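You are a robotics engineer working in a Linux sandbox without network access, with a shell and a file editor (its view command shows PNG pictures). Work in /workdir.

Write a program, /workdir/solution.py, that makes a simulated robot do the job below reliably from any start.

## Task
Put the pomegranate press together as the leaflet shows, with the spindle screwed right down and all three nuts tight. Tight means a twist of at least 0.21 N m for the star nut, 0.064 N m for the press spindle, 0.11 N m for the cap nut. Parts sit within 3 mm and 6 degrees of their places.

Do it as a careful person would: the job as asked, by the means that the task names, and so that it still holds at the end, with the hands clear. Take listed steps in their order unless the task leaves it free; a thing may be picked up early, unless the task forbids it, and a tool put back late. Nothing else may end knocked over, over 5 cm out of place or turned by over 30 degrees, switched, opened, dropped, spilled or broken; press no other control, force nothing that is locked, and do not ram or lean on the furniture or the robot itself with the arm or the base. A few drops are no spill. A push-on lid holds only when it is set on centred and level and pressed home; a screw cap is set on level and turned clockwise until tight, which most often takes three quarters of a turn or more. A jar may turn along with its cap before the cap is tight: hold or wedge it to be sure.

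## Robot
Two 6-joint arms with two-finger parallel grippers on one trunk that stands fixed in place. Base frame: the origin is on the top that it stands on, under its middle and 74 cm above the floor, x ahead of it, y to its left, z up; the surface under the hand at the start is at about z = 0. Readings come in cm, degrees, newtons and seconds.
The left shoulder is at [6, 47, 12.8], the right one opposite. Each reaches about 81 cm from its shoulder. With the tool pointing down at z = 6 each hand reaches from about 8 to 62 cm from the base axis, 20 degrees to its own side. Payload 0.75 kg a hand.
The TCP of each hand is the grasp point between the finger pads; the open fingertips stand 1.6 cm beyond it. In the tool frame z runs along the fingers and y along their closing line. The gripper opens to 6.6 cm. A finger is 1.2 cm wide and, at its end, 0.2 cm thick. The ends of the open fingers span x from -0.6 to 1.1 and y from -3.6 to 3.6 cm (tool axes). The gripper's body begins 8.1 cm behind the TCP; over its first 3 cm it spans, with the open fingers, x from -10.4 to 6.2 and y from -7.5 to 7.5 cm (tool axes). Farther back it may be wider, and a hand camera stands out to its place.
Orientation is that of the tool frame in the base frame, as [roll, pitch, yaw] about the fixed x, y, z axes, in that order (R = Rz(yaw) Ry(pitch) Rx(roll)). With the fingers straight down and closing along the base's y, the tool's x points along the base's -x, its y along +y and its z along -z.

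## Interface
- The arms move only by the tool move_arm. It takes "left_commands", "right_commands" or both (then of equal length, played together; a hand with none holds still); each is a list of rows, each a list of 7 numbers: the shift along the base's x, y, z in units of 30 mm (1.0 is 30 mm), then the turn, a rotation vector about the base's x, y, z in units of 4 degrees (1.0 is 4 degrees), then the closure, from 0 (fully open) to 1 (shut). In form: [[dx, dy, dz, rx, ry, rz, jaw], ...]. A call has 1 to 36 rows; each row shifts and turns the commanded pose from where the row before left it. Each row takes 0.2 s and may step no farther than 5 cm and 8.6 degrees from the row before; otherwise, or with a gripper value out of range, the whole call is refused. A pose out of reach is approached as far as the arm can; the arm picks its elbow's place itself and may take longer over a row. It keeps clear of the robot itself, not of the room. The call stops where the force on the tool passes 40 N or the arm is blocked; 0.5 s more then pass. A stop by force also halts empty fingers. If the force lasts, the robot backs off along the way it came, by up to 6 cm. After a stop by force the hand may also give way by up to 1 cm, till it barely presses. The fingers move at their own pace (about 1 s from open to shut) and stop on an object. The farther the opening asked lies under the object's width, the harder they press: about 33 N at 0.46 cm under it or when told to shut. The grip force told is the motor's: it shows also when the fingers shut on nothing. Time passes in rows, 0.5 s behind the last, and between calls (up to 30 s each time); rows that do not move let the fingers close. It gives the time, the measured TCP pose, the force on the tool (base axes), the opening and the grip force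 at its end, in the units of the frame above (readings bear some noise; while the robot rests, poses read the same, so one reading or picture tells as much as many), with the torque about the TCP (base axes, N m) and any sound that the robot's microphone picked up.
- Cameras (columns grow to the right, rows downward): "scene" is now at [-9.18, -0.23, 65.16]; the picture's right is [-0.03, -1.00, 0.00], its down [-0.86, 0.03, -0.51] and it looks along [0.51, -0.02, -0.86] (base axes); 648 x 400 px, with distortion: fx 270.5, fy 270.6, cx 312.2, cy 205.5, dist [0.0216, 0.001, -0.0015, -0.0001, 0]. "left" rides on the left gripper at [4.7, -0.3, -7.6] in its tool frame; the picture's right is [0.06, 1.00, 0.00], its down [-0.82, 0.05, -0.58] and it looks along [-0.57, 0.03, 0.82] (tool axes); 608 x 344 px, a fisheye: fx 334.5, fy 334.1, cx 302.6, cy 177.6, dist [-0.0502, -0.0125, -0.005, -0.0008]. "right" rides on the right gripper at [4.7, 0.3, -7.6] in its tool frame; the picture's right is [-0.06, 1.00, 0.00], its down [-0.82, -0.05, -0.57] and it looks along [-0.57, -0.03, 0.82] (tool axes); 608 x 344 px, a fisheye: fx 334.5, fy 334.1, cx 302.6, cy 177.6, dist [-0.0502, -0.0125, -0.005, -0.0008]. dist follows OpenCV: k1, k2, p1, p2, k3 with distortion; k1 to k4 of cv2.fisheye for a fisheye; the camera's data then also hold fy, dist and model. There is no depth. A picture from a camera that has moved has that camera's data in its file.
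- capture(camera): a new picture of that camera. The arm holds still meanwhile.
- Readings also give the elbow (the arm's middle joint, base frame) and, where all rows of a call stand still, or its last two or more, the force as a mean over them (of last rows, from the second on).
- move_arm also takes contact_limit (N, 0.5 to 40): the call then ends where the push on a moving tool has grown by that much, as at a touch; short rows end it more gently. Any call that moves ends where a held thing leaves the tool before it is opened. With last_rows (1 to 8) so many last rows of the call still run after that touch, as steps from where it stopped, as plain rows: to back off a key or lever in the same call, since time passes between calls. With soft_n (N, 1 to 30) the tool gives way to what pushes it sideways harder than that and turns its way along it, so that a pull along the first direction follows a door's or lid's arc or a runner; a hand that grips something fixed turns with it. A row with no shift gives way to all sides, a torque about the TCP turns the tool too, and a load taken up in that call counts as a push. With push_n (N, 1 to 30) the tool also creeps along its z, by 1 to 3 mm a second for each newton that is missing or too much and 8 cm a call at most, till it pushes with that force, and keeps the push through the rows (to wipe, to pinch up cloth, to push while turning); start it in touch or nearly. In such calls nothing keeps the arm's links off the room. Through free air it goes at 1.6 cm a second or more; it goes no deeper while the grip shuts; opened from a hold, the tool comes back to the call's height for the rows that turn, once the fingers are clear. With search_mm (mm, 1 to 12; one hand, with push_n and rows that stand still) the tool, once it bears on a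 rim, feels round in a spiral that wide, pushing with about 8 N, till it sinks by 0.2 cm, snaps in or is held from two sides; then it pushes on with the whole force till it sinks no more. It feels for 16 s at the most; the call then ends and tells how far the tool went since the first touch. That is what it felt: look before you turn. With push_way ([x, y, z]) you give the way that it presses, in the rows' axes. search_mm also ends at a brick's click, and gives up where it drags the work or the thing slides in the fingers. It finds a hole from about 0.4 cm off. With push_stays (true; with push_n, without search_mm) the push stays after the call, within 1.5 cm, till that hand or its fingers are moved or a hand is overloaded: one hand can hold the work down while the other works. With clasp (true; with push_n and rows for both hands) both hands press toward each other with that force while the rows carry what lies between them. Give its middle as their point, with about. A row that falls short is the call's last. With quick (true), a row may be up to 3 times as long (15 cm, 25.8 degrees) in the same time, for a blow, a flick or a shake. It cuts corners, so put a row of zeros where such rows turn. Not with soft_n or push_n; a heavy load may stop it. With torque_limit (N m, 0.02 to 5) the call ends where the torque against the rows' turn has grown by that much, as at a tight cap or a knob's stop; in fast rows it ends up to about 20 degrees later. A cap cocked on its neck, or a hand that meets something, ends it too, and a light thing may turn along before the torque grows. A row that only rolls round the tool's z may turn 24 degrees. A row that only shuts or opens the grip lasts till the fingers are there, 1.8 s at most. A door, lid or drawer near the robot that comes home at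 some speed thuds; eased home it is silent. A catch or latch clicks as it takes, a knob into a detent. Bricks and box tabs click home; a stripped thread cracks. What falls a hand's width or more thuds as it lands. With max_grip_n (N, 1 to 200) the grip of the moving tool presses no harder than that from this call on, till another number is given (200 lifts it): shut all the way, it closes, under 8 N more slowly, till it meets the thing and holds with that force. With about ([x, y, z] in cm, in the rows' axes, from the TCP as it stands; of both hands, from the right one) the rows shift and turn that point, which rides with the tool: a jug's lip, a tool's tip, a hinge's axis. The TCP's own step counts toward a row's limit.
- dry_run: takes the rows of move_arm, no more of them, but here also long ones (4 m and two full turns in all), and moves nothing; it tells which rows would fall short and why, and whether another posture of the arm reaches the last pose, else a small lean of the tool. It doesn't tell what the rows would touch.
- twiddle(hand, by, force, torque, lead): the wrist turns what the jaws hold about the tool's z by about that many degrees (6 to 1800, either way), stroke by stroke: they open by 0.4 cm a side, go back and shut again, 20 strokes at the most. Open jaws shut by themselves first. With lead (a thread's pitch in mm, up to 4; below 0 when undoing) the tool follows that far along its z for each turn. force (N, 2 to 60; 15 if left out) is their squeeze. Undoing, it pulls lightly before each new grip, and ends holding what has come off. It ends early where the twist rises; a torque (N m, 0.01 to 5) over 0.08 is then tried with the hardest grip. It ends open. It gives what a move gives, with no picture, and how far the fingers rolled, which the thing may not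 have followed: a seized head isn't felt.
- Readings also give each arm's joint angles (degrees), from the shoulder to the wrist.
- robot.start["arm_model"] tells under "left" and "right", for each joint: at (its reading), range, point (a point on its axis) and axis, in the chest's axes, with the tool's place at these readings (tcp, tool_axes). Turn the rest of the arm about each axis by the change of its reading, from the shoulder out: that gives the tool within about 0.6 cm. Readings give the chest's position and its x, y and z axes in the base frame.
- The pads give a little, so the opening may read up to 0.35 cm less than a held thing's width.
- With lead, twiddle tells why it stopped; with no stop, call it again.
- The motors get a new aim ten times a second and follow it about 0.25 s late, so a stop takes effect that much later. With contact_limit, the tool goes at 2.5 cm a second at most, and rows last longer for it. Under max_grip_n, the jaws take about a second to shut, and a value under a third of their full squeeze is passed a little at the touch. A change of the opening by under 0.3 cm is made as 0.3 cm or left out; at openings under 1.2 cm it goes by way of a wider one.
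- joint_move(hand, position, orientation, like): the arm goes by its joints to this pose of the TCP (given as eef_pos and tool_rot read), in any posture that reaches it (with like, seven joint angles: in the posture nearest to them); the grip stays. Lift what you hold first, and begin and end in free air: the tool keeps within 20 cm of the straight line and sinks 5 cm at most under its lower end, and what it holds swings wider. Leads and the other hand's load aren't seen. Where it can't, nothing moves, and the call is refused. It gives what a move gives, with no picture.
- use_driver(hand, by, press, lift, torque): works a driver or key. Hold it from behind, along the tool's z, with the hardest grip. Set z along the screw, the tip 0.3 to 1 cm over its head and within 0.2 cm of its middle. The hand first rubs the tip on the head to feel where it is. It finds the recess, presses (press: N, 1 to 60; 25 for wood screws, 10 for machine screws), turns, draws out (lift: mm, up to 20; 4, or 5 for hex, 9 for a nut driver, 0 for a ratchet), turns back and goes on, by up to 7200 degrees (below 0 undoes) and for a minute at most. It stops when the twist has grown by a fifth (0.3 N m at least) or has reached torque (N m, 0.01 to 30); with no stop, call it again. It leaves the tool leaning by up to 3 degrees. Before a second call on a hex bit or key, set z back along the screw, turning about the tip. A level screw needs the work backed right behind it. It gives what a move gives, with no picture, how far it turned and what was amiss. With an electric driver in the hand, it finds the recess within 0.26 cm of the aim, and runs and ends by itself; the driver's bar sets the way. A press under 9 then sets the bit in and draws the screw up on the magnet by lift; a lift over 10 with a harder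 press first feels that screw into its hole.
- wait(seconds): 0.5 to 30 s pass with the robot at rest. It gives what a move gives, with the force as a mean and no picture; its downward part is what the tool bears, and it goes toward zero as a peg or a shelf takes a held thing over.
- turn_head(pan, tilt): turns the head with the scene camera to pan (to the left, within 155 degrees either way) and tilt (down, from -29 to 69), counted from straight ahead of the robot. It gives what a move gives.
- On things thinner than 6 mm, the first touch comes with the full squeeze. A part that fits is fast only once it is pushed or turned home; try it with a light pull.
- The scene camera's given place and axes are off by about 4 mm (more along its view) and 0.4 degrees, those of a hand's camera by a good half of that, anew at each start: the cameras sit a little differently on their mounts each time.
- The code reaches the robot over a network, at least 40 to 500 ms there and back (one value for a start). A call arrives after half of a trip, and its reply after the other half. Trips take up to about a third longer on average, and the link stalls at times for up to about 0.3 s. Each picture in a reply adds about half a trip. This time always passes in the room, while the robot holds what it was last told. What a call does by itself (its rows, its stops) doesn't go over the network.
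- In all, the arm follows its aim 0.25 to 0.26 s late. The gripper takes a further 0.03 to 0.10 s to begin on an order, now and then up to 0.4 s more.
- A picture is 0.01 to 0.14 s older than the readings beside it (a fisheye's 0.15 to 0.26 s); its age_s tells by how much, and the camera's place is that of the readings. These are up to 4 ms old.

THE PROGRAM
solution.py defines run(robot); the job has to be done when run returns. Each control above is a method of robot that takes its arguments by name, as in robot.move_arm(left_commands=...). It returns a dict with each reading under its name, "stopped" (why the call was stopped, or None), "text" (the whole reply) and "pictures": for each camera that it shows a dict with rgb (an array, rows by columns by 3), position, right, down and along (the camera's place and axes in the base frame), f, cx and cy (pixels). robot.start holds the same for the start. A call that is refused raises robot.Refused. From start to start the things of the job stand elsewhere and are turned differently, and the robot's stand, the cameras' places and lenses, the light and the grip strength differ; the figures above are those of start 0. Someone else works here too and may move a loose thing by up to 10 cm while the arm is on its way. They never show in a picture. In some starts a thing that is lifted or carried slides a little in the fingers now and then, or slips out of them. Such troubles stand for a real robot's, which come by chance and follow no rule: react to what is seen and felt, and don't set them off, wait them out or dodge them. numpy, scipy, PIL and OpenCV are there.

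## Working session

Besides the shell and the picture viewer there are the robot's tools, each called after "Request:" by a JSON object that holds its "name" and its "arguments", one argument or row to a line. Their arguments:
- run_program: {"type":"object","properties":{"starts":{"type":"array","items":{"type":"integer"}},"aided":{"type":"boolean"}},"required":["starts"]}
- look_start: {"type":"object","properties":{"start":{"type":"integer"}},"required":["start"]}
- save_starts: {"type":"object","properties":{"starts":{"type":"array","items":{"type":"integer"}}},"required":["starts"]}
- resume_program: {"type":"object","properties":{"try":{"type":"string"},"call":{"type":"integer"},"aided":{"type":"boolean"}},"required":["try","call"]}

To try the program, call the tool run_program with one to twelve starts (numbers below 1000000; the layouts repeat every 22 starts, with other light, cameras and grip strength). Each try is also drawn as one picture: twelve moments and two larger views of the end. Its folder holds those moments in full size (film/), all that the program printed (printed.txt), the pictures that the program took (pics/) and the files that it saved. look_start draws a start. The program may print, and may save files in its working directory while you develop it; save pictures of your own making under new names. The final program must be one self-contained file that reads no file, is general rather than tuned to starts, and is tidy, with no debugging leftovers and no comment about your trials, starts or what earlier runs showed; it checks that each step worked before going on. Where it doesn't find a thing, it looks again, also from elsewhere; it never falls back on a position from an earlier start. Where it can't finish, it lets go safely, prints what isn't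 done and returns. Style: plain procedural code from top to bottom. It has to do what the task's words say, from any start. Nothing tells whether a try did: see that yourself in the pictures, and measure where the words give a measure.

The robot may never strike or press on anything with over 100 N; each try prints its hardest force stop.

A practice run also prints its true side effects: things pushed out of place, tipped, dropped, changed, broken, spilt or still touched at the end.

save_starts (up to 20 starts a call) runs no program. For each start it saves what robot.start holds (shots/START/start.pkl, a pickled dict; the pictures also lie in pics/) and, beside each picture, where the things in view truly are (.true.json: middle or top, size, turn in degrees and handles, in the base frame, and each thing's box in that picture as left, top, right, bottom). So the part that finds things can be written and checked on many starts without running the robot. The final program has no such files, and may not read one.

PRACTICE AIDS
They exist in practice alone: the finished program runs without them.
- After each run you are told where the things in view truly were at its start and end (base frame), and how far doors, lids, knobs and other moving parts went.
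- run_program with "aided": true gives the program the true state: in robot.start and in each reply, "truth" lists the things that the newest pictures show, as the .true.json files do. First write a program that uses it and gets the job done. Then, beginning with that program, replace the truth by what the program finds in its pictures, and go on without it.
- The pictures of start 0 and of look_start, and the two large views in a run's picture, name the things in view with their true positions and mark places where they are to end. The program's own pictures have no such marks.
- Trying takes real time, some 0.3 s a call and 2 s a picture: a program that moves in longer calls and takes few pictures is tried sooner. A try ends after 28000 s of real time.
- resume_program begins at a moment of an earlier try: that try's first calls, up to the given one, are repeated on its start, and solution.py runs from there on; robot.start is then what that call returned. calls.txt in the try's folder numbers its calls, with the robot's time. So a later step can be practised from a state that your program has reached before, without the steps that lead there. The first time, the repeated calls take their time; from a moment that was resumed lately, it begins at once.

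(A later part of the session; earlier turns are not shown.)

```bash
cd /workdir && ls && ls src && wc -l src/*.py && cat build.py && cat src/a_geo.py src/b_solid.py
```

```text
build.py
e1.py
e2.py
fits
fm.py
mont.py
mt.py
pics
plot.py
rp.py
runs
shots
solution.py
src
stack.py
start0
t1.py
t_base.py
t_err.py
t_err2.py
t_fing.py
t_lag.py
t_p1.py
t_p2.py
t_parts.py
t_plan.py
tr.py
v
__pycache__
a_geo.py
b_solid.py
c_arm.py
d_fit.py
e_parts.py
f_room.py
g_move.py
h_look.py
j_steps.py
x_bot.py
x_cal.py
x_cam.py
x_dev.py
x_kin.py
x_tail.py
x_view.py
  146 src/a_geo.py
  119 src/b_solid.py
   66 src/c_arm.py
  149 src/d_fit.py
  149 src/e_parts.py
  149 src/f_room.py
  140 src/g_move.py
  149 src/h_look.py
  278 src/j_steps.py
   89 src/x_bot.py
   93 src/x_cal.py
   12 src/x_cam.py
   46 src/x_dev.py
   33 src/x_kin.py
   82 src/x_tail.py
   33 src/x_view.py
 1733 total
import sys,re,glob
def body(final):
    out=[]
    for f in sorted(glob.glob('/workdir/src/[a-w]_*.py')):
        s=open(f).read()
        s=re.sub(r'^from [a-z]_\w+ import \*\n','',s,flags=re.M)
        if 'a_geo' not in f: s=re.sub(r'^from scipy.*\n','',s,flags=re.M)
        if final: s=re.sub(r'^.*#DBG\n','',s,flags=re.M)
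        out.append(s.strip('\n'))
    return '\n\n\n'.join(out)+'\n'
if __name__=='__main__':
    if sys.argv[1]=='final': s=body(True)
    else: s=body(False)+'\n'+open('/workdir/src/x_tail.py').read()+'\n'+(open(sys.argv[1]).read() if sys.argv[1]!='dev' else '')
    open('/workdir/solution.py','w').write(s); compile(s,'solution.py','exec')
from types import SimpleNamespace as Record

import cv2
import numpy as np
from scipy.optimize import least_squares
from scipy.spatial import ConvexHull
from scipy.spatial.transform import Rotation

# ---------------------------------------------------------------- poses (cm, degrees, 4 x 4 matrices)

UP = np.array([0.0, 0.0, 1.0])


def norm(v):
    return np.linalg.norm(v, axis=-1)


def unit(v):
    v = np.asarray(v, float)
    return v / np.maximum(norm(v), 1e-9)[..., None]


def rot(vector):
    return Rotation.from_rotvec(vector, degrees=True).as_matrix()


def rotvec(R):
    return Rotation.from_matrix(R[:3, :3]).as_rotvec(degrees=True)


def pose(p=(0, 0, 0), R=None):
    T = np.eye(4)
    T[:3, 3] = p
    if R is not None:
        T[:3, :3] = R
    return T


def spin(degrees):
    c, s = np.cos(np.radians(degrees)), np.sin(np.radians(degrees))
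    return np.array([[c, -s, 0, 0], [s, c, 0, 0], [0, 0, 1, 0], [0, 0, 0, 1.0]])


def flat(x, y, z=0.0, yaw=0.0):
    return pose((x, y, z)) @ spin(yaw)


def inv(T):
    return pose(-T[:3, :3].T @ T[:3, 3], T[:3, :3].T)


def apply(T, points):
    return np.asarray(points, float) @ T[:3, :3].T + T[:3, 3]


def shifted(T, by):
    return pose(T[:3, 3] + by, T[:3, :3])


def raised(T, height):
    return shifted(T, UP * height)


def as_six(T):
    return np.r_[T[:3, 3], rotvec(T)]


def from_six(six):
    return pose(six[:3], rot(six[3:]))


def bearing(v):
    return float(np.degrees(np.arctan2(v[1], v[0])))


def yaw_of(T):
    return bearing(T[:3, 0])


def tilt_of(T):
    return float(np.degrees(np.arccos(np.clip(T[2, 2], -1, 1))))


def wrap(degrees, period=360.0):
    return (degrees + period / 2) % period - period / 2


def circle(radius, count, at=(0, 0)):
    a = np.arange(count) * 2 * np.pi / count
    return np.c_[np.cos(a), np.sin(a)] * np.reshape(radius, (-1, 1)) + at


# ---------------------------------------------------------------- cameras


def lens_of(picture):
    return Record(f=np.array([picture["f"], picture.get("fy", picture["f"])]),
                  c=np.array([picture["cx"], picture["cy"]]), dist=np.asarray(picture["dist"], float),
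                  fisheye=picture["model"] == "fisheye", size=np.array(picture["rgb"].shape[1::-1]))


def camera_pose(picture):
    axes = np.array([picture["right"], picture["down"], picture["along"]], float).T
    return pose(picture["position"], Rotation.from_matrix(axes).as_matrix())


def project(lens, points):
    """Pixels of points given in the camera's own axes."""
    x, y, z = points[..., 0], points[..., 1], points[..., 2]
    k = lens.dist
    if lens.fisheye:
        r = np.maximum(np.hypot(x, y), 1e-9)
        a = np.minimum(np.arctan2(r, z), 1.35)
        a2 = a * a
        s = a * (1 + a2 * (k[0] + a2 * (k[1] + a2 * (k[2] + a2 * k[3])))) / r
        return np.stack([x * s, y * s], -1) * lens.f + lens.c
    z = np.maximum(z, 1e-3)
    x, y = np.clip(x / z, -3, 3), np.clip(y / z, -3, 3)
    r2 = x * x + y * y
    s = 1 + r2 * (k[0] + r2 * (k[1] + r2 * k[4]))
    return np.stack([x * s + 2 * k[2] * x * y + k[3] * (r2 + 2 * x * x),
                     y * s + k[2] * (r2 + 2 * y * y) + 2 * k[3] * x * y], -1) * lens.f + lens.c


def pixel_rays(lens, pixels):
    """Unit rays through pixels, in the camera's own axes."""
    K = np.array([[lens.f[0], 0, lens.c[0]], [0, lens.f[1], lens.c[1]], [0, 0, 1]])
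    pixels = np.asarray(pixels, float).reshape(-1, 1, 2)
    undistort = cv2.fisheye.undistortPoints if lens.fisheye else cv2.undistortPoints
    xy = undistort(pixels, K, lens.dist).reshape(-1, 2)
    return unit(np.c_[xy, np.ones(len(xy))])


def in_picture(lens, pixels, margin=3):
    inside = np.all((pixels > margin) & (pixels < lens.size - 1 - margin), axis=-1)
    if lens.fisheye:
        inside &= norm(pixels - lens.c) < 0.94 * lens.f[0]
    return inside


def sample(image, pixels):
    flat_pixels = pixels.reshape(-1, 2).astype(np.float32)
    count = len(flat_pixels)
    grid = np.resize(flat_pixels, (count // 1024 + 1, 1024, 2))
    values = cv2.remap(image, grid, None, cv2.INTER_LINEAR, borderMode=cv2.BORDER_REPLICATE)
    return values.reshape((-1,) + image.shape[2:])[:count].reshape(pixels.shape[:-1] + image.shape[2:])
from a_geo import *
# ---------------------------------------------------------------- shapes: edges to look for and solids that hide them


def new_shape():
    return Record(points=np.zeros((0, 3)), tangents=np.zeros((0, 3)), curves=np.zeros(0, int),
                  sides=[], skins=np.zeros((0, 6)), hulls=[], corners=np.zeros((0, 3)))


def add_curve(shape, points, tangents):
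    shape.curves = np.r_[shape.curves, np.full(len(points), shape.curves.max(initial=-1) + 1)]
    shape.points = np.r_[shape.points, points]
    shape.tangents = np.r_[shape.tangents, unit(tangents)]


def add_ring(shape, radius, z, at=(0, 0), count=48):
    xy = circle(1.0, count)
    add_curve(shape, np.c_[xy * radius + at, np.full(count, z)], np.c_[-xy[:, 1], xy[:, 0], np.zeros(count)])


def add_line(shape, a, b, count=8):
    a, b = np.asarray(a, float), np.asarray(b, float)
    t = (np.arange(count)[:, None] + 1) / (count + 1)
    add_curve(shape, a + (b - a) * t, np.tile(b - a, (count, 1)))


def add_loop(shape, outline, z):
    along = np.roll(outline, -1, 0) - np.roll(outline, 1, 0)
    add_curve(shape, np.c_[outline, np.full(len(outline), z)], np.c_[along, np.zeros(len(outline))])


def add_side(shape, r0, z0, r1, z1, at=(0, 0), count=8):
    """A round wall, which shows as two outlines that depend on where it is seen from."""
    shape.sides.append((at[0], at[1], r0, z0, r1, z1, count))


def add_lathe(shape, profile, at=(0, 0)):
    skins = [(at[0], at[1], *a, *b) for a, b in zip(profile, profile[1:])]
    shape.skins = np.r_[shape.skins, skins]
    shape.corners = np.vstack([shape.corners] + [np.c_[circle(r, 12, at), np.full(12, z)] for r, z in profile])


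def add_hull(shape, corners):
    corners = np.asarray(corners, float)
    shape.hulls.append(np.unique(ConvexHull(corners).equations.round(5), axis=0))
    shape.corners = np.r_[shape.corners, corners]


def box(x, y, z):
    return np.array([(a, b, c) for a in x for b in y for c in z], float)


def add_block(shape, x, y, z, counts=(8, 8), foot=False):
    """A box with the edges of its top, and of its foot if asked."""
    add_hull(shape, box(x, y, z))
    for height in z[::-1] if foot else z[1:]:
        for k in (0, 1):
            if counts[0]:
                add_line(shape, (x[0], y[k], height), (x[1], y[k], height), counts[0])
            if counts[1]:
                add_line(shape, (x[k], y[0], height), (x[k], y[1], height), counts[1])


def edges_seen_from(shape, eye):
    """Points, tangents and curve numbers of the shape's edges and outlines, in its own axes."""
    points, tangents, curves = [shape.points], [shape.tangents], [shape.curves]
    for k, (cx, cy, r0, z0, r1, z1, count) in enumerate(shape.sides):
        away = eye[:2] - (cx, cy)
        reach = r0 + (r1 - r0) * (eye[2] - z0) / (z1 - z0)
        ratio = reach / max(norm(away), 1e-6)
        half = np.arccos(np.clip(ratio, -1, 1))
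        t = (np.arange(count)[:, None] + 0.5) / count
        for sign in (-1, 1):
            a = np.arctan2(away[1], away[0]) + sign * half
            low = np.array([cx + r0 * np.cos(a), cy + r0 * np.sin(a), z0])
            high = np.array([cx + r1 * np.cos(a), cy + r1 * np.sin(a), z1])
            points.append(low + (high - low) * t)
            tangents.append(np.tile(unit(high - low) * (abs(ratio) < 0.9), (count, 1)))
            curves.append(np.full(count, 100 + 2 * k + (sign > 0)))
    return np.vstack(points), np.vstack(tangents), np.concatenate(curves)


def first_hit(shape, eye, rays):
    """How far along each ray (in lengths of that ray) the shape is first met; inf where it is missed."""
    hit = np.full(len(rays), np.inf)
    if not len(shape.corners):
        return hit
    middle = (shape.corners.max(0) + shape.corners.min(0)) / 2
    near = norm(np.cross(unit(rays), middle - eye)) < norm(shape.corners - middle).max() + 0.1
    d = rays[near]
    if not len(d):
        return hit
    best = np.full(len(d), np.inf)
    with np.errstate(divide="ignore", invalid="ignore"):
        if len(shape.skins):
            cx, cy, r0, z0, r1, z1 = shape.skins.T
            level = np.abs(z1 - z0) < 1e-4
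            ox, oy, dx, dy, dz = eye[0] - cx, eye[1] - cy, d[:, :1], d[:, 1:2], d[:, 2:]
            t = (z0 - eye[2]) / dz
            r = np.hypot(ox + t * dx, oy + t * dy)
            met = level & (t > 0) & ((r - r0) * (r - r1) <= 0)
            best = np.where(met, t, np.inf).min(1)
            slope = np.where(level, 0, (r1 - r0) / (z1 - z0))
            re = r0 + slope * (eye[2] - z0)
            a = dx * dx + dy * dy - (slope * dz) ** 2
            b = ox * dx + oy * dy - re * slope * dz
            root = np.sqrt(b * b - a * (ox * ox + oy * oy - re * re))
            for t in ((-b - root) / a, (-b + root) / a):
                z = eye[2] + t * dz
                met = ~level & (t > 0) & ((z - z0) * (z - z1) <= 0)
                best = np.minimum(best, np.where(met, t, np.inf).min(1))
        for planes in shape.hulls:
            rate = d @ planes[:, :3].T
            t = -(planes[:, :3] @ eye + planes[:, 3]) / rate
            enter = np.where(rate < 0, t, -np.inf).max(1)
            leave = np.where(rate >= 0, t, np.inf).min(1)
            best = np.minimum(best, np.where((enter < leave) & (enter > 0), enter, np.inf))
    hit[near] = best
    return hit
```

```bash
cd /workdir && cat src/c_arm.py src/d_fit.py
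```

```text
from a_geo import *
# ---------------------------------------------------------------- arm geometry

UPPER_ARM, FOREARM, WRIST_TO_TCP, CRANK = 30.594, 30.0, 19.97, 11.25
SHOULDER = {"left": np.array([6.0, 47.0, 12.8]), "right": np.array([6.0, -47.0, 12.8])}
JOINT_LOW = np.array([-165.0, -98, 5, -120, 6, -170])
JOINT_HIGH = np.array([165.0, 66, 172, 120, 123.5, 170])
JOINT_MIDDLE = np.array([0.0, 0, 90, 0, 85, 0])


def nod(degrees):
    c, s = np.cos(np.radians(degrees)), np.sin(np.radians(degrees))
    return np.array([[c, 0, s, 0], [0, 1, 0, 0], [-s, 0, c, 0], [0, 0, 0, 1.0]])


def arm_links(side, q):
    """Frames of the upper arm, the forearm and the tool."""
    upper = pose(SHOULDER[side]) @ spin(q[0]) @ nod(q[1] + CRANK)
    fore = upper @ pose(UP * UPPER_ARM) @ nod(q[2] - CRANK)
    return upper, fore, fore @ pose(UP * FOREARM) @ spin(q[3]) @ nod(q[4]) @ spin(q[5]) @ pose(UP * WRIST_TO_TCP)


def forward(side, q):
    return arm_links(side, q)[2]


def inverse(side, T):
    """Joint angles with the elbow up, or None where the wrist does not reach."""
    wrist = T[:3, 3] - T[:3, 2] * WRIST_TO_TCP - SHOULDER[side]
    cosine = (wrist @ wrist - UPPER_ARM ** 2 - FOREARM ** 2) / (2 * UPPER_ARM * FOREARM)
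    if abs(cosine) > 1:
        return None
    bend = np.arccos(cosine)
    rise = np.arctan2(norm(wrist[:2]), wrist[2]) - np.arctan2(FOREARM * np.sin(bend), UPPER_ARM + FOREARM * cosine)
    waist, rise, bend = bearing(wrist), np.degrees(rise), np.degrees(bend)
    M = (spin(waist) @ nod(rise + bend)).T @ T
    return np.array([waist, rise - CRANK, bend + CRANK, bearing(M[:2, 2]), tilt_of(M), bearing((-M[2, 0], M[2, 1]))])


def within_limits(q, margin=0.0):
    return q is not None and bool(np.all(q > JOINT_LOW + margin) and np.all(q < JOINT_HIGH - margin))


def true_pose(arm, q):
    """Where the tool really is at these motor angles."""
    return forward(arm.side, q + arm.errors[:6] + arm.errors[6:] * (q - JOINT_MIDDLE) / 100)


def hand_pose(arm):
    return true_pose(arm, arm.q)


def motor_angles(arm, T):
    q = inverse(arm.side, T)
    if q is None:
        return None
    return JOINT_MIDDLE + (q - arm.errors[:6] - JOINT_MIDDLE) / (1 + arm.errors[6:] / 100)


def tool_pose(point, azimuth, lean=0.0):
    """Fingers down, camera facing the azimuth; a lean swings the fingertips that way."""
    return flat(*point, azimuth) @ nod(180 - lean)


def read_pose(reply, side):
    return pose(reply[side + "_eef_pos"], Rotation.from_euler("xyz", reply[side + "_tool_rot"], degrees=True).as_matrix())
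from b_solid import *
# ---------------------------------------------------------------- fitting shapes to pictures

GAMMA = 2.2


def frame(T, sigma=(0, 0, 0, 0, 0, 0), parent=None, shape=None):
    """A rigid frame on its parent. A fit may move it by about sigma (cm and degrees, in its own axes)."""
    return Record(T=T.copy(), prior=T.copy(), sigma=np.array(sigma, float), parent=parent, shape=shape,
                  covariance=None)


def world(f):
    return f.T if f.parent is None else world(f.parent) @ f.T


def chain(f):
    return [] if f is None else [f] + chain(f.parent)


def make_view(picture, camera):
    """A picture prepared for edge search, taken from the frame camera."""
    rgb = picture["rgb"].astype(np.float32)
    light = cv2.GaussianBlur((rgb + 6) ** GAMMA, (0, 0), 0.7)
    return Record(lens=lens_of(picture), rgb=rgb, light=light, camera=camera, blockers=[], mask=None)


def pixels_of(view, points):
    return project(view.lens, apply(inv(world(view.camera)), points))


def unhidden(view, points, solids, slack=0.07):
    eye = world(view.camera)[:3, 3]
    rays = points - eye
    free = np.ones(len(points), bool)
    limit = 1 - slack / norm(rays)
    for solid in solids:
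        back = inv(world(solid))
        free &= first_hit(solid.shape, apply(back, eye), rays @ back[:3, :3].T) > limit
    return free


def visible_edges(view, body, solids):
    """The edges of a body that this view shows: own points, pixels and normals in the picture."""
    T = world(body)
    points, tangents, curves = edges_seen_from(body.shape, apply(inv(T), world(view.camera)[:3, 3]))
    placed = apply(T, points)
    pixels = pixels_of(view, placed)
    along = pixels_of(view, placed + 0.01 * tangents @ T[:3, :3].T) - pixels
    scale = view.lens.f[0] / norm(placed - world(view.camera)[:3, 3])
    keep = in_picture(view.lens, pixels) & (norm(along) > 0.0015 * scale)
    if view.mask is not None:
        keep &= sample(view.mask, pixels) < 0.05
    index = np.flatnonzero(keep)
    index = index[unhidden(view, placed[index], solids + view.blockers)]
    return Record(view=view, body=body, index=index, points=points[index], pixels=pixels[index],
                  normals=unit(along[index])[:, ::-1] * (1, -1), curves=curves[index], total=len(points))


def edge_profiles(edges, reach):
    """Strength of the change in colour across each edge, at half-pixel steps along its normal."""
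    steps = np.arange(-reach - 1, reach + 1.01, 0.5)
    n = edges.normals[:, None, None]
    grid = (edges.pixels[:, None, None] + n * steps[:, None, None]
            + n[..., ::-1] * (1, -1) * np.array([-1.2, 0, 1.2])[:, None])
    light = sample(edges.view.light, grid).mean(2)
    level = cv2.GaussianBlur(light, (41, 1), 7)[:, 1:-2] if reach > 4 else light.mean(1, keepdims=True)
    strength = norm((light[:, 3:] - light[:, :-3]) * level ** (0.5 / GAMMA - 1)) * 3.3 / GAMMA
    if edges.view.mask is not None:
        strength *= sample(edges.view.mask, grid[:, 1:-2, 1]) < 0.3
    return steps[:-3] + 0.75, strength


def find_edges(edges, reach):
    """Keeps the three best places along each normal where the picture has an edge."""
    steps, s = edge_profiles(edges, reach)
    left, mid, right = s[:, :-2], s[:, 1:-1], s[:, 2:]
    peaks = np.where((mid > left) & (mid >= right), mid, 0)
    order = np.argsort(-peaks * np.exp(-0.5 * (steps[1:-1] / reach) ** 2), axis=1)[:, :3]
    offset = steps[1:-1] + 0.25 * (right - left) / np.maximum(2 * mid - left - right, 1e-3)
    edges.offsets = np.take_along_axis(offset, order, 1)
    strength = np.take_along_axis(peaks, order, 1)
    edges.trust = np.clip((strength - 1.5) / (strength + 7.0), 0, 1)


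def edge_errors(edges, tolerance):
    """Distance of each model edge from the picture's edges (pixels), its weight and its gradient."""
    placed = apply(world(edges.body), edges.points)
    probes = pixels_of(edges.view, placed + 0.01 * np.r_[np.zeros((1, 3)), np.eye(3)][:, None])
    across = ((probes - edges.pixels) * edges.normals).sum(-1)
    errors = across[0][:, None] - edges.offsets
    weights = edges.trust / (1 + (errors / tolerance) ** 2) ** 2
    best = weights.argmax(1)[:, None]
    return (placed, np.take_along_axis(errors, best, 1)[:, 0], np.take_along_axis(weights, best, 1)[:, 0],
            (across[1:] - across[0]).T / 0.01)


def edge_jacobian(edges, placed, gradient, free):
    J = np.zeros((len(placed), 6 * len(free)))
    for k, f in enumerate(free):
        sign = any(f is g for g in chain(edges.body)) - any(f is g for g in chain(edges.view.camera))
        if sign:
            T = world(f)
            J[:, 6 * k:6 * k + 3] = sign * gradient @ T[:3, :3]
            J[:, 6 * k + 3:6 * k + 6] = sign * np.radians(np.cross(placed - T[:3, 3], gradient) @ T[:3, :3])
    return J


def fit(sights, reaches=(8, 4, 2.5, 2)):
    """Moves the free frames until the bodies' edges lie on the pictures' edges.

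    sights is a list of (view, bodies to match, other solids that may hide them).
    """
    free = []
    for view, bodies, _ in sights:
        for f in chain(view.camera) + [g for body in bodies for g in chain(body)]:
            if f.sigma.any() and not any(f is g for g in free):
                free.append(f)
    sigma = np.maximum(np.concatenate([f.sigma for f in free]), 1e-5)
    for reach in reaches:
        found = [visible_edges(view, body, bodies + others) for view, bodies, others in sights for body in bodies]
        found = [edges for edges in found if len(edges.index)]
        for edges in found:
            find_edges(edges, reach)
        for tolerance in reach * np.array([0.7, 0.5, 0.4]):
            H = np.diag(sigma ** -2.0)
            pull = H @ np.concatenate([as_six(inv(f.prior) @ f.T) for f in free])
            for edges in found:
                placed, errors, weights, gradient = edge_errors(edges, tolerance)
                J = edge_jacobian(edges, placed, gradient, free)
                weighted = J.T * weights / tolerance ** 2
                H += weighted @ J
                pull += weighted @ errors
            for f, step in zip(free, np.linalg.solve(H, -pull).reshape(-1, 6)):
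                f.T = f.T @ from_six(step)
    covariance = np.linalg.inv(H)
    for k, f in enumerate(free):
        f.covariance = covariance[6 * k:6 * k + 6, 6 * k:6 * k + 6]


def agreement(view, bodies, solids):
    """How well the bodies' visible edges lie on edges of the picture, from 0 to 1."""
    weights = [np.zeros(3)]
    for body in bodies:
        edges = visible_edges(view, body, bodies + solids)
        if len(edges.index):
            find_edges(edges, 2)
            weights.append(edge_errors(edges, 1.5)[2])
    return float(np.concatenate(weights).mean())
```

```bash
cd /workdir && cat src/e_parts.py src/f_room.py
```

```text
from b_solid import *
# ---------------------------------------------------------------- the parts of the press (cm, each standing on z = 0)

RODS, ROD_TOP = (-6.8, 6.8), 19.0
CUP_RING = (0.0, -8.43)
PEGS, RIDGES = (-10.5, -5.5), (5.3, 9.9)


def rounded(corners, radius, bend=4, between=10):
    corners = np.array(corners, float)
    arcs = []
    for before, corner, after in zip(np.roll(corners, 1, 0), corners, np.roll(corners, -1, 0)):
        u, v = unit(before - corner), unit(after - corner)
        half = np.arccos(u @ v) / 2
        centre = corner + unit(u + v) * radius / np.sin(half)
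        ends = corner + np.array([u, v]) * radius / np.tan(half) - centre
        arcs.append(centre + unit(np.linspace(*ends, bend)) * radius)
    return np.vstack([np.r_[a, np.linspace(a[-1], b[0], between + 2)[1:-1]] for a, b in zip(arcs, arcs[1:] + arcs[:1])])


def lobed(inner, outer, lobes, count):
    wave = (1 - np.cos(lobes * np.arange(count) * 2 * np.pi / count)) / 2
    return circle(inner + (outer - inner) * wave, count)


def turned(profile, rings, sides=()):
    """A round part from its profile, its sharp rims (radius, z, points) and its walls (r0, z0, r1, z1, points)."""
    shape = new_shape()
    add_lathe(shape, profile)
    for radius, z, count in rings:
        add_ring(shape, radius, z, count=count)
    for *wall, count in sides:
        add_side(shape, *wall, count=count)
    shape.posts = [(0, 0, max(r for r, _ in profile), max(z for _, z in profile))]
    return shape


def base_shape():
    shape = turned([(3.4, 1.4), (2.5, 2.2), (2.5, 5.2), (3.2, 6.1), (3.2, 6.2), (0, 6.2)], [(3.2, 6.2, 48)])
    outline = rounded([(8.94, 5.1), (-8.94, 5.1), (-8.94, -3.95), (-3.56, -11.92), (3.56, -11.92), (8.94, -3.95)], 2.0)
    add_hull(shape, [(*xy, z) for xy in outline * 0.985 for z in (0, 1.28)])
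    add_loop(shape, outline, 1.31)
    add_ring(shape, 2.6, 1.66, CUP_RING)
    shape.posts += [(0, -7.5, 5, 1.7)] + [(x, y, 5, 1.4) for x in (-4.6, 4.6) for y in (-3, 1.2)]
    for x in RODS:
        add_lathe(shape, [(1.3, 1.4), (0.95, 2.4), (0.95, 6.22), (0.38, 6.22), (0.38, 18.8), (0.3, ROD_TOP), (0, ROD_TOP)], (x, 0))
        add_ring(shape, 0.95, 6.22, (x, 0), 20)
        add_ring(shape, 0.3, ROD_TOP, (x, 0), 10)
        add_side(shape, 0.95, 2.7, 0.95, 6, (x, 0), 6)
        add_side(shape, 0.38, 6.5, 0.38, 17.2, (x, 0), 24)
        add_side(shape, 0.39, 17.5, 0.39, 18.7, (x, 0), 6)
        shape.posts += [(x, 0, 1, 6.2), (x, 0, 0.4, ROD_TOP)]
    return shape


def pan_shape():
    shape = turned([(0, 0), (4.68, 0), (4.68, 1.6), (4.44, 1.6), (4.42, 0.42), (0.28, 0.42), (0.28, 1.25), (0, 1.25)],
                   [(4.68, 1.6, 64), (4.44, 1.6, 64), (4.32, 0.42, 48), (4.68, 0, 48), (0.18, 1.28, 8)],
                   [(4.68, 0, 4.68, 1.6, 4), (0.28, 0.42, 0.28, 1.1, 3)])
    for x in RODS:
        side = np.sign(x)
        add_block(shape, (4.55 * side, 8.2 * side), (-1.28, 1.28), (0, 0.42), (10, 8))
        add_ring(shape, 0.47, 0.42, (x, 0), 20)
        add_block(shape, (0.53 * side, 0.74 * side), (-4.7, -7.75), (0, 1.16), (0, 10))
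        shape.posts.append((x, 0, 1.7, 0.45))
    shape.posts += [(0, -5.5, 1, 1.2), (0, -7, 1, 1.2)]
    return shape


def bar_shape():
    shape = new_shape()
    add_block(shape, (-8.2, 8.2), (-1.59, 1.59), (0, 1.77), (30, 6), foot=True)
    for x, radius in ((RODS[0], 0.43), (0, 0.62), (RODS[1], 0.43)):
        add_ring(shape, radius, 1.77, (x, 0), 20)
    shape.posts = [(x, 0, 1.8, 1.8) for x in np.linspace(-6.8, 6.8, 9)]
    return shape


def rack_shape():
    shape = turned([(1.29, 0.8), (1.29, 3), (0.62, 3), (0.62, 0.8)], [(1.29, 3, 32), (0.62, 3, 20), (1.29, 0.8, 24)],
                   [(1.29, 0.8, 1.29, 3, 5)])
    add_block(shape, (-12.48, 11.48), (-2.99, 2.99), (0, 0.78), (36, 10), foot=True)
    for x in RIDGES:
        add_block(shape, (x - 0.36, x + 0.36), (-2.48, 2.48), (0.78, 1.57), (2, 10))
        shape.posts += [(x, y, 0.4, 1.6) for y in np.linspace(-2.2, 2.2, 7)]
    shape.posts += [(x, y, 1.6, 0.8) for x in np.linspace(-11, 10, 12) for y in (-1.5, 1.5)]
    return shape


def star_shape():
    shape = turned([(0.89, 0), (0.89, 0.6), (1.26, 0.6), (1.26, 1.46), (1.1, 1.75), (0, 1.8)], [(0.89, 0, 20)])
    for z in (0.6, 1.46):
        add_loop(shape, lobed(1.29, 1.58, 6, 48), z)
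    for angle in (30, 90, 150):
        add_hull(shape, apply(spin(angle), box((-1.5, 1.5), (-0.2, 0.2), (0.6, 1.44))))
    shape.posts = [(0, 0, 1.6, 1.8)]
    return shape


def square_edges(shape, half, z, count):
    corners = [(half, half, z), (-half, half, z), (-half, -half, z), (half, -half, z)]
    for a, b in zip(corners, corners[1:] + corners[:1]):
        add_line(shape, a, b, count)


def grip_shape():
    shape = turned([(2.52, 0), (2.52, 1.2), (0, 1.2)], [])
    for z in (0, 1.2):
        add_loop(shape, lobed(2.68, 2.53, 12, 96), z)
    square_edges(shape, 0.4, 1.2, 5)
    shape.posts = [(0, 0, 2.8, 1.2)]
    return shape


def spindle_shape():
    shape = turned([(0, 0), (0.33, 0), (0.56, 0.7), (0.56, 3.8), (1.3, 3.8), (1.3, 5.8), (0.26, 5.8), (0.26, 8.1), (0, 8.2)],
                   [(0.33, 0, 10), (1.3, 3.8, 32), (1.3, 5.8, 32)],
                   [(0.33, 0, 0.52, 0.7, 3), (0.56, 0.8, 0.56, 3.8, 10), (1.3, 3.8, 1.3, 5.8, 8), (0.26, 7, 0.26, 8, 4)])
    add_hull(shape, box((-0.37, 0.37), (-0.37, 0.37), (5.8, 7)))
    square_edges(shape, 0.37, 7, 3)
    for x, y, _ in box((-0.37, 0.37), (-0.37, 0.37), (0,)):
        add_line(shape, (x, y, 5.8), (x, y, 7), 5)
    shape.posts = [(0, 0, 1.3, 5.8), (0, 0, 0.5, 8.2)]
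    return shape


SHAPES = {
    "base": base_shape(),
    "rack": rack_shape(),
    "cup": turned([(0, 0), (2.36, 0), (2.36, 4), (2.1, 4), (2.05, 0.38), (0, 0.38)],
                  [(2.36, 4, 48), (2.1, 4, 48), (2.36, 0.05, 48), (2.0, 0.38, 32)], [(2.36, 0.3, 2.36, 3.7, 8)]),
    "catcher": turned([(0, 0), (1.7, 0), (1.9, 1.8), (2.71, 1.8), (2.71, 2), (1.82, 2), (1.52, 0.28), (0, 0.28)],
                      [(2.71, 2, 48), (1.82, 2, 48), (1.52, 0.28, 32)]),
    "pan": pan_shape(),
    "disc": turned([(0, 0), (2.72, 0), (2.72, 1.0), (2.6, 1.2), (0, 1.2)], [(2.72, 1.1, 64), (0.31, 1.2, 20), (2.7, 0, 32)]),
    "basket": turned([(3.07, 0), (3.07, 5.5), (2.84, 5.5), (2.84, 0)],
                     [(3.07, 5.5, 64), (2.84, 5.5, 64), (3.07, 0, 48), (2.84, 0, 48)], [(3.07, 0.3, 3.07, 5.2, 12)]),
    "plunger": turned([(0, 0), (2.72, 0), (2.72, 0.45), (0.8, 0.45), (0.8, 5.8), (0, 5.8)],
                      [(2.72, 0, 48), (2.72, 0.45, 48), (0.8, 5.8, 24)], [(0.8, 0.45, 0.8, 5.8, 12)]),
    "tube": turned([(0.8, 0), (0.8, 9.1), (0.47, 9.1)], [(0.8, 9.1, 28), (0.47, 9.1, 18), (0.8, 0, 20)],
                   [(0.8, 0, 0.8, 9.1, 20)]),
    "bar": bar_shape(),
    "washer": turned([(0.41, 0), (0.8, 0), (0.8, 0.18), (0.41, 0.18)], [(0.8, 0.18, 28), (0.41, 0.18, 18), (0.8, 0, 28)]),
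    "star": star_shape(),
    "spindle": spindle_shape(),
    "grip": grip_shape(),
    "cap": turned([(1.1, 0), (1.1, 1.16), (0.6, 1.62), (0, 1.8)], [(1.1, 0, 32), (1.1, 1.16, 32)], [(1.1, 0, 1.1, 1.16, 4)]),
}
SHAPES["plunger"].posts = [(0, 0, 2.75, 0.5), (0, 0, 0.8, 5.8)]
from c_arm import *
from d_fit import *
from e_parts import *
# ---------------------------------------------------------------- keeping clear of things

ROBOT_POSTS = [(0, 0, 6.5, 4), (-2, 0, 5, 70), (6, 47, 10.5, 4), (6, -47, 10.5, 4), (6, 47, 8, 17), (6, -47, 8, 17),
               (-8, 47, 10, 8), (-8, -47, 10, 8)]
WALL = 74.0
CRUISE = 8.0


def lattice(x, y, z, step):
    axes = [np.linspace(a, b, int(np.ceil(abs(b - a) / step)) + 1) for a, b in (x, y, z)]
    return np.stack(np.meshgrid(*axes), -1).reshape(-1, 3)


def balls(points, radius):
    """Rows of x, y, z, the reach sideways and the reach downward."""
    return np.c_[points, np.full((len(points), 2), radius)]


HAND_BODY = np.vstack([balls(lattice((-2, 2), (-6.5, 6.5), (-10.5, -9.1), 1.7), 1.1),
                       balls(lattice((-9, -3), (-1, 1), (-14, -10.9), 2.0), 1.5),
                       balls(lattice((3.6, 5.4), (-0.5, 0.5), (-9, -7.4), 1.0), 1.1),
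                       balls(lattice((0, 0), (0, 0), (-21, -13), 2.7), 4.0)])
FINGER = balls(np.vstack([lattice((0.02 - 0.36 * back, 0.95 + 0.2 * back), (0.12, 0.12 + 0.43 * min(back, 7)),
                                  (1.55 - back, 1.55 - back), 0.5 + 0.15 * back)
                          for back in (0, 0.6, 1.3, 2.1, 3, 4, 5.2, 6.5, 8)]), 0.15)


def hand_balls(gap):
    finger = FINGER + (0, gap / 2, 0, 0, 0)
    return np.vstack([HAND_BODY, finger, finger * (1, -1, 1, 1, 1)])


def link_balls(side, q):
    upper, fore, _ = arm_links(side, q)
    return balls(np.r_[apply(upper, np.outer([12, 18, 24, 30.6], UP)), apply(fore, np.outer([6, 12, 18, 24, 30], UP))], 3.6)


def posts_of(thing):
    """Upright cylinders (x, y, radius, top) that enclose the thing."""
    T = world(thing)
    if tilt_of(T) < 20:
        return [(*apply(T, (x, y, top))[:2], radius, T[2, 3] + top) for x, y, radius, top in thing.shape.posts]
    return [(x, y, 0.6, z + 0.1) for x, y, z in apply(T, thing.shape.corners)]


def in_hand(arm):
    return inv(arm.hand.T) @ world(arm.load)


def load_balls(arm):
    shape, held = arm.load.shape, in_hand(arm)
    if tilt_of(world(arm.load)) > 20:
        return balls(apply(held, shape.corners), 0.3)
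    return np.array([(*apply(held, (x, y, 0)), radius, 0.1) for x, y, radius, _ in shape.posts])


def surroundings(job, arm, ignore=(), gap=None, load=True):
    """What the arm has to keep clear of, and the hand with whatever it carries."""
    carried = [other.load for other in job.arms.values()]
    posts = ROBOT_POSTS + [post for thing in job.things.values() if thing.seen
                           and not any(thing is other for other in [*ignore, *carried]) for post in posts_of(thing)]
    other = job.arms["left" if arm.side == "right" else "right"]
    hand = hand_balls(arm.gap if gap is None else gap)
    if load and arm.load is not None:
        hand = np.r_[hand, load_balls(arm)]
    return Record(posts=np.array(posts + job.clutter), leaflet=job.leaflet, hand=hand, side=arm.side,
                  other=np.r_[link_balls(other.side, other.q), balls(apply(hand_pose(other), np.outer([-2, -9, -16], UP)), 8)])


def clearance(room, T, floor=-9.0):
    """The least distance between the arm, with its tool at T, and its surroundings or a floor at this height."""
    q = inverse(room.side, T)
    if q is None:
        return -9.0
    moving = np.r_[np.c_[apply(T, room.hand[:, :3]), room.hand[:, 3:]], link_balls(room.side, q)[4:]]
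    x, y, z, radius, drop = moving.T
    low = z - drop
    posts = room.posts[room.posts[:, 3] > low.min() - 6]
    posts = posts[norm(posts[:, :2] - T[:2, 3]) - posts[:, 2] < norm(moving[:, :2] - T[:2, 3]).max() + 8]
    gaps = np.maximum(np.hypot(x[:, None] - posts[:, 0], y[:, None] - posts[:, 1]) - posts[:, 2] - radius[:, None],
                      low[:, None] - posts[:, 3])
    foot, right, left = room.leaflet
    leaflet = np.max([0.58 * z - 0.81 * (x - foot), right - y, y - left, z - 27], axis=0) - radius
    coarse = moving[radius > 1]
    arms = norm(coarse[:, None, :3] - room.other[:, :3]) - coarse[:, 3:4] - room.other[:, 3] - 2
    return float(min(gaps.min(initial=10.0), leaflet.min(), (WALL - x - radius).min(), low.min() - floor, arms.min()))


def joint_path(a, b):
    steps = max(np.abs(b - a) / (3, 3, 3, 6, 5, 6.5))
    return list(np.linspace(a, b, int(np.ceil(steps)) + 1)[1:])


def line_path(arm, start, goal, step=1.0):
    """Motor angles along a straight line of the tool, or None where the arm can't follow it."""
    turn = rotvec(goal @ inv(start))
    count = max(1, int(np.ceil(max(norm(goal[:3, 3] - start[:3, 3]) / step, norm(turn) / 4))))
    path = [motor_angles(arm, pose(start[:3, 3] + (goal - start)[:3, 3] * t, rot(turn * t) @ start[:3, :3]))
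            for t in np.arange(1, count + 1) / count]
    if any(q is None for q in path) or not within_limits(path[-1]) or np.abs(np.diff(path, axis=0)).max(initial=0) > 40:
        return None
    return path


def is_free(arm, room, path, margin):
    order = sorted(range(len(path)), key=lambda k: k % 4)
    return all(clearance(room, true_pose(arm, path[k]), CRUISE - margin) > margin for k in order)


def ways_out(arm, room, T, margin):
    """Short paths from T up into free air, each a list of motor angles that begins at T."""
    first = motor_angles(arm, T)
    inward = unit((SHOULDER[arm.side] - T[:3, 3]) * (1, 1, 0))
    ways = [[first]] if is_free(arm, room, [first], margin) else []
    for direction in (UP, -T[:3, 2], unit(UP + 0.5 * inward), unit(UP + 1.5 * inward)):
        way, least, kept = [first], clearance(room, T), -6
        for distance in np.arange(1.5, 27, 1.5):
            step = shifted(T, direction * distance)
            q = motor_angles(arm, step)
            room_left = clearance(room, step) if within_limits(q, -1.5) else -9
            if room_left < min(margin, least - 0.15):
                break
            way, least = way + [q], max(least, room_left)
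            if distance >= kept + 6 and is_free(arm, room, [q], margin):
                ways.append(way)
                kept = distance
    return sorted(ways, key=len)


def plan(arm, room, goal, margin=1.8):
    """Motor angles that take the tool to the goal without touching anything, or None."""
    if not within_limits(motor_angles(arm, goal)):
        return None
    outs, ins = ways_out(arm, room, hand_pose(arm), margin), ways_out(arm, room, goal, margin)
    pairs = sorted(((a, b) for a in outs for b in ins), key=lambda pair: len(pair[0]) + len(pair[1]))
    for out, back in pairs[:30] + pairs[30::3]:
        middle = joint_path(out[-1], back[-1])
        if is_free(arm, room, middle, margin):
            return out[1:] + middle + back[-2::-1]
    for out, back in pairs[::-7][:8]:
        for shoulder, elbow, pitch in ((-15, 85, 105), (-30, 90, 100), (0, 70, 90)):
            high = [np.array([q[0], shoulder, elbow, 0, pitch, q[5]]) for q in (out[-1], back[-1])]
            middle = joint_path(out[-1], high[0]) + joint_path(*high) + joint_path(high[1], back[-1])
            if is_free(arm, room, middle, margin):
                return out[1:] + middle + back[-2::-1]
    return None
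```

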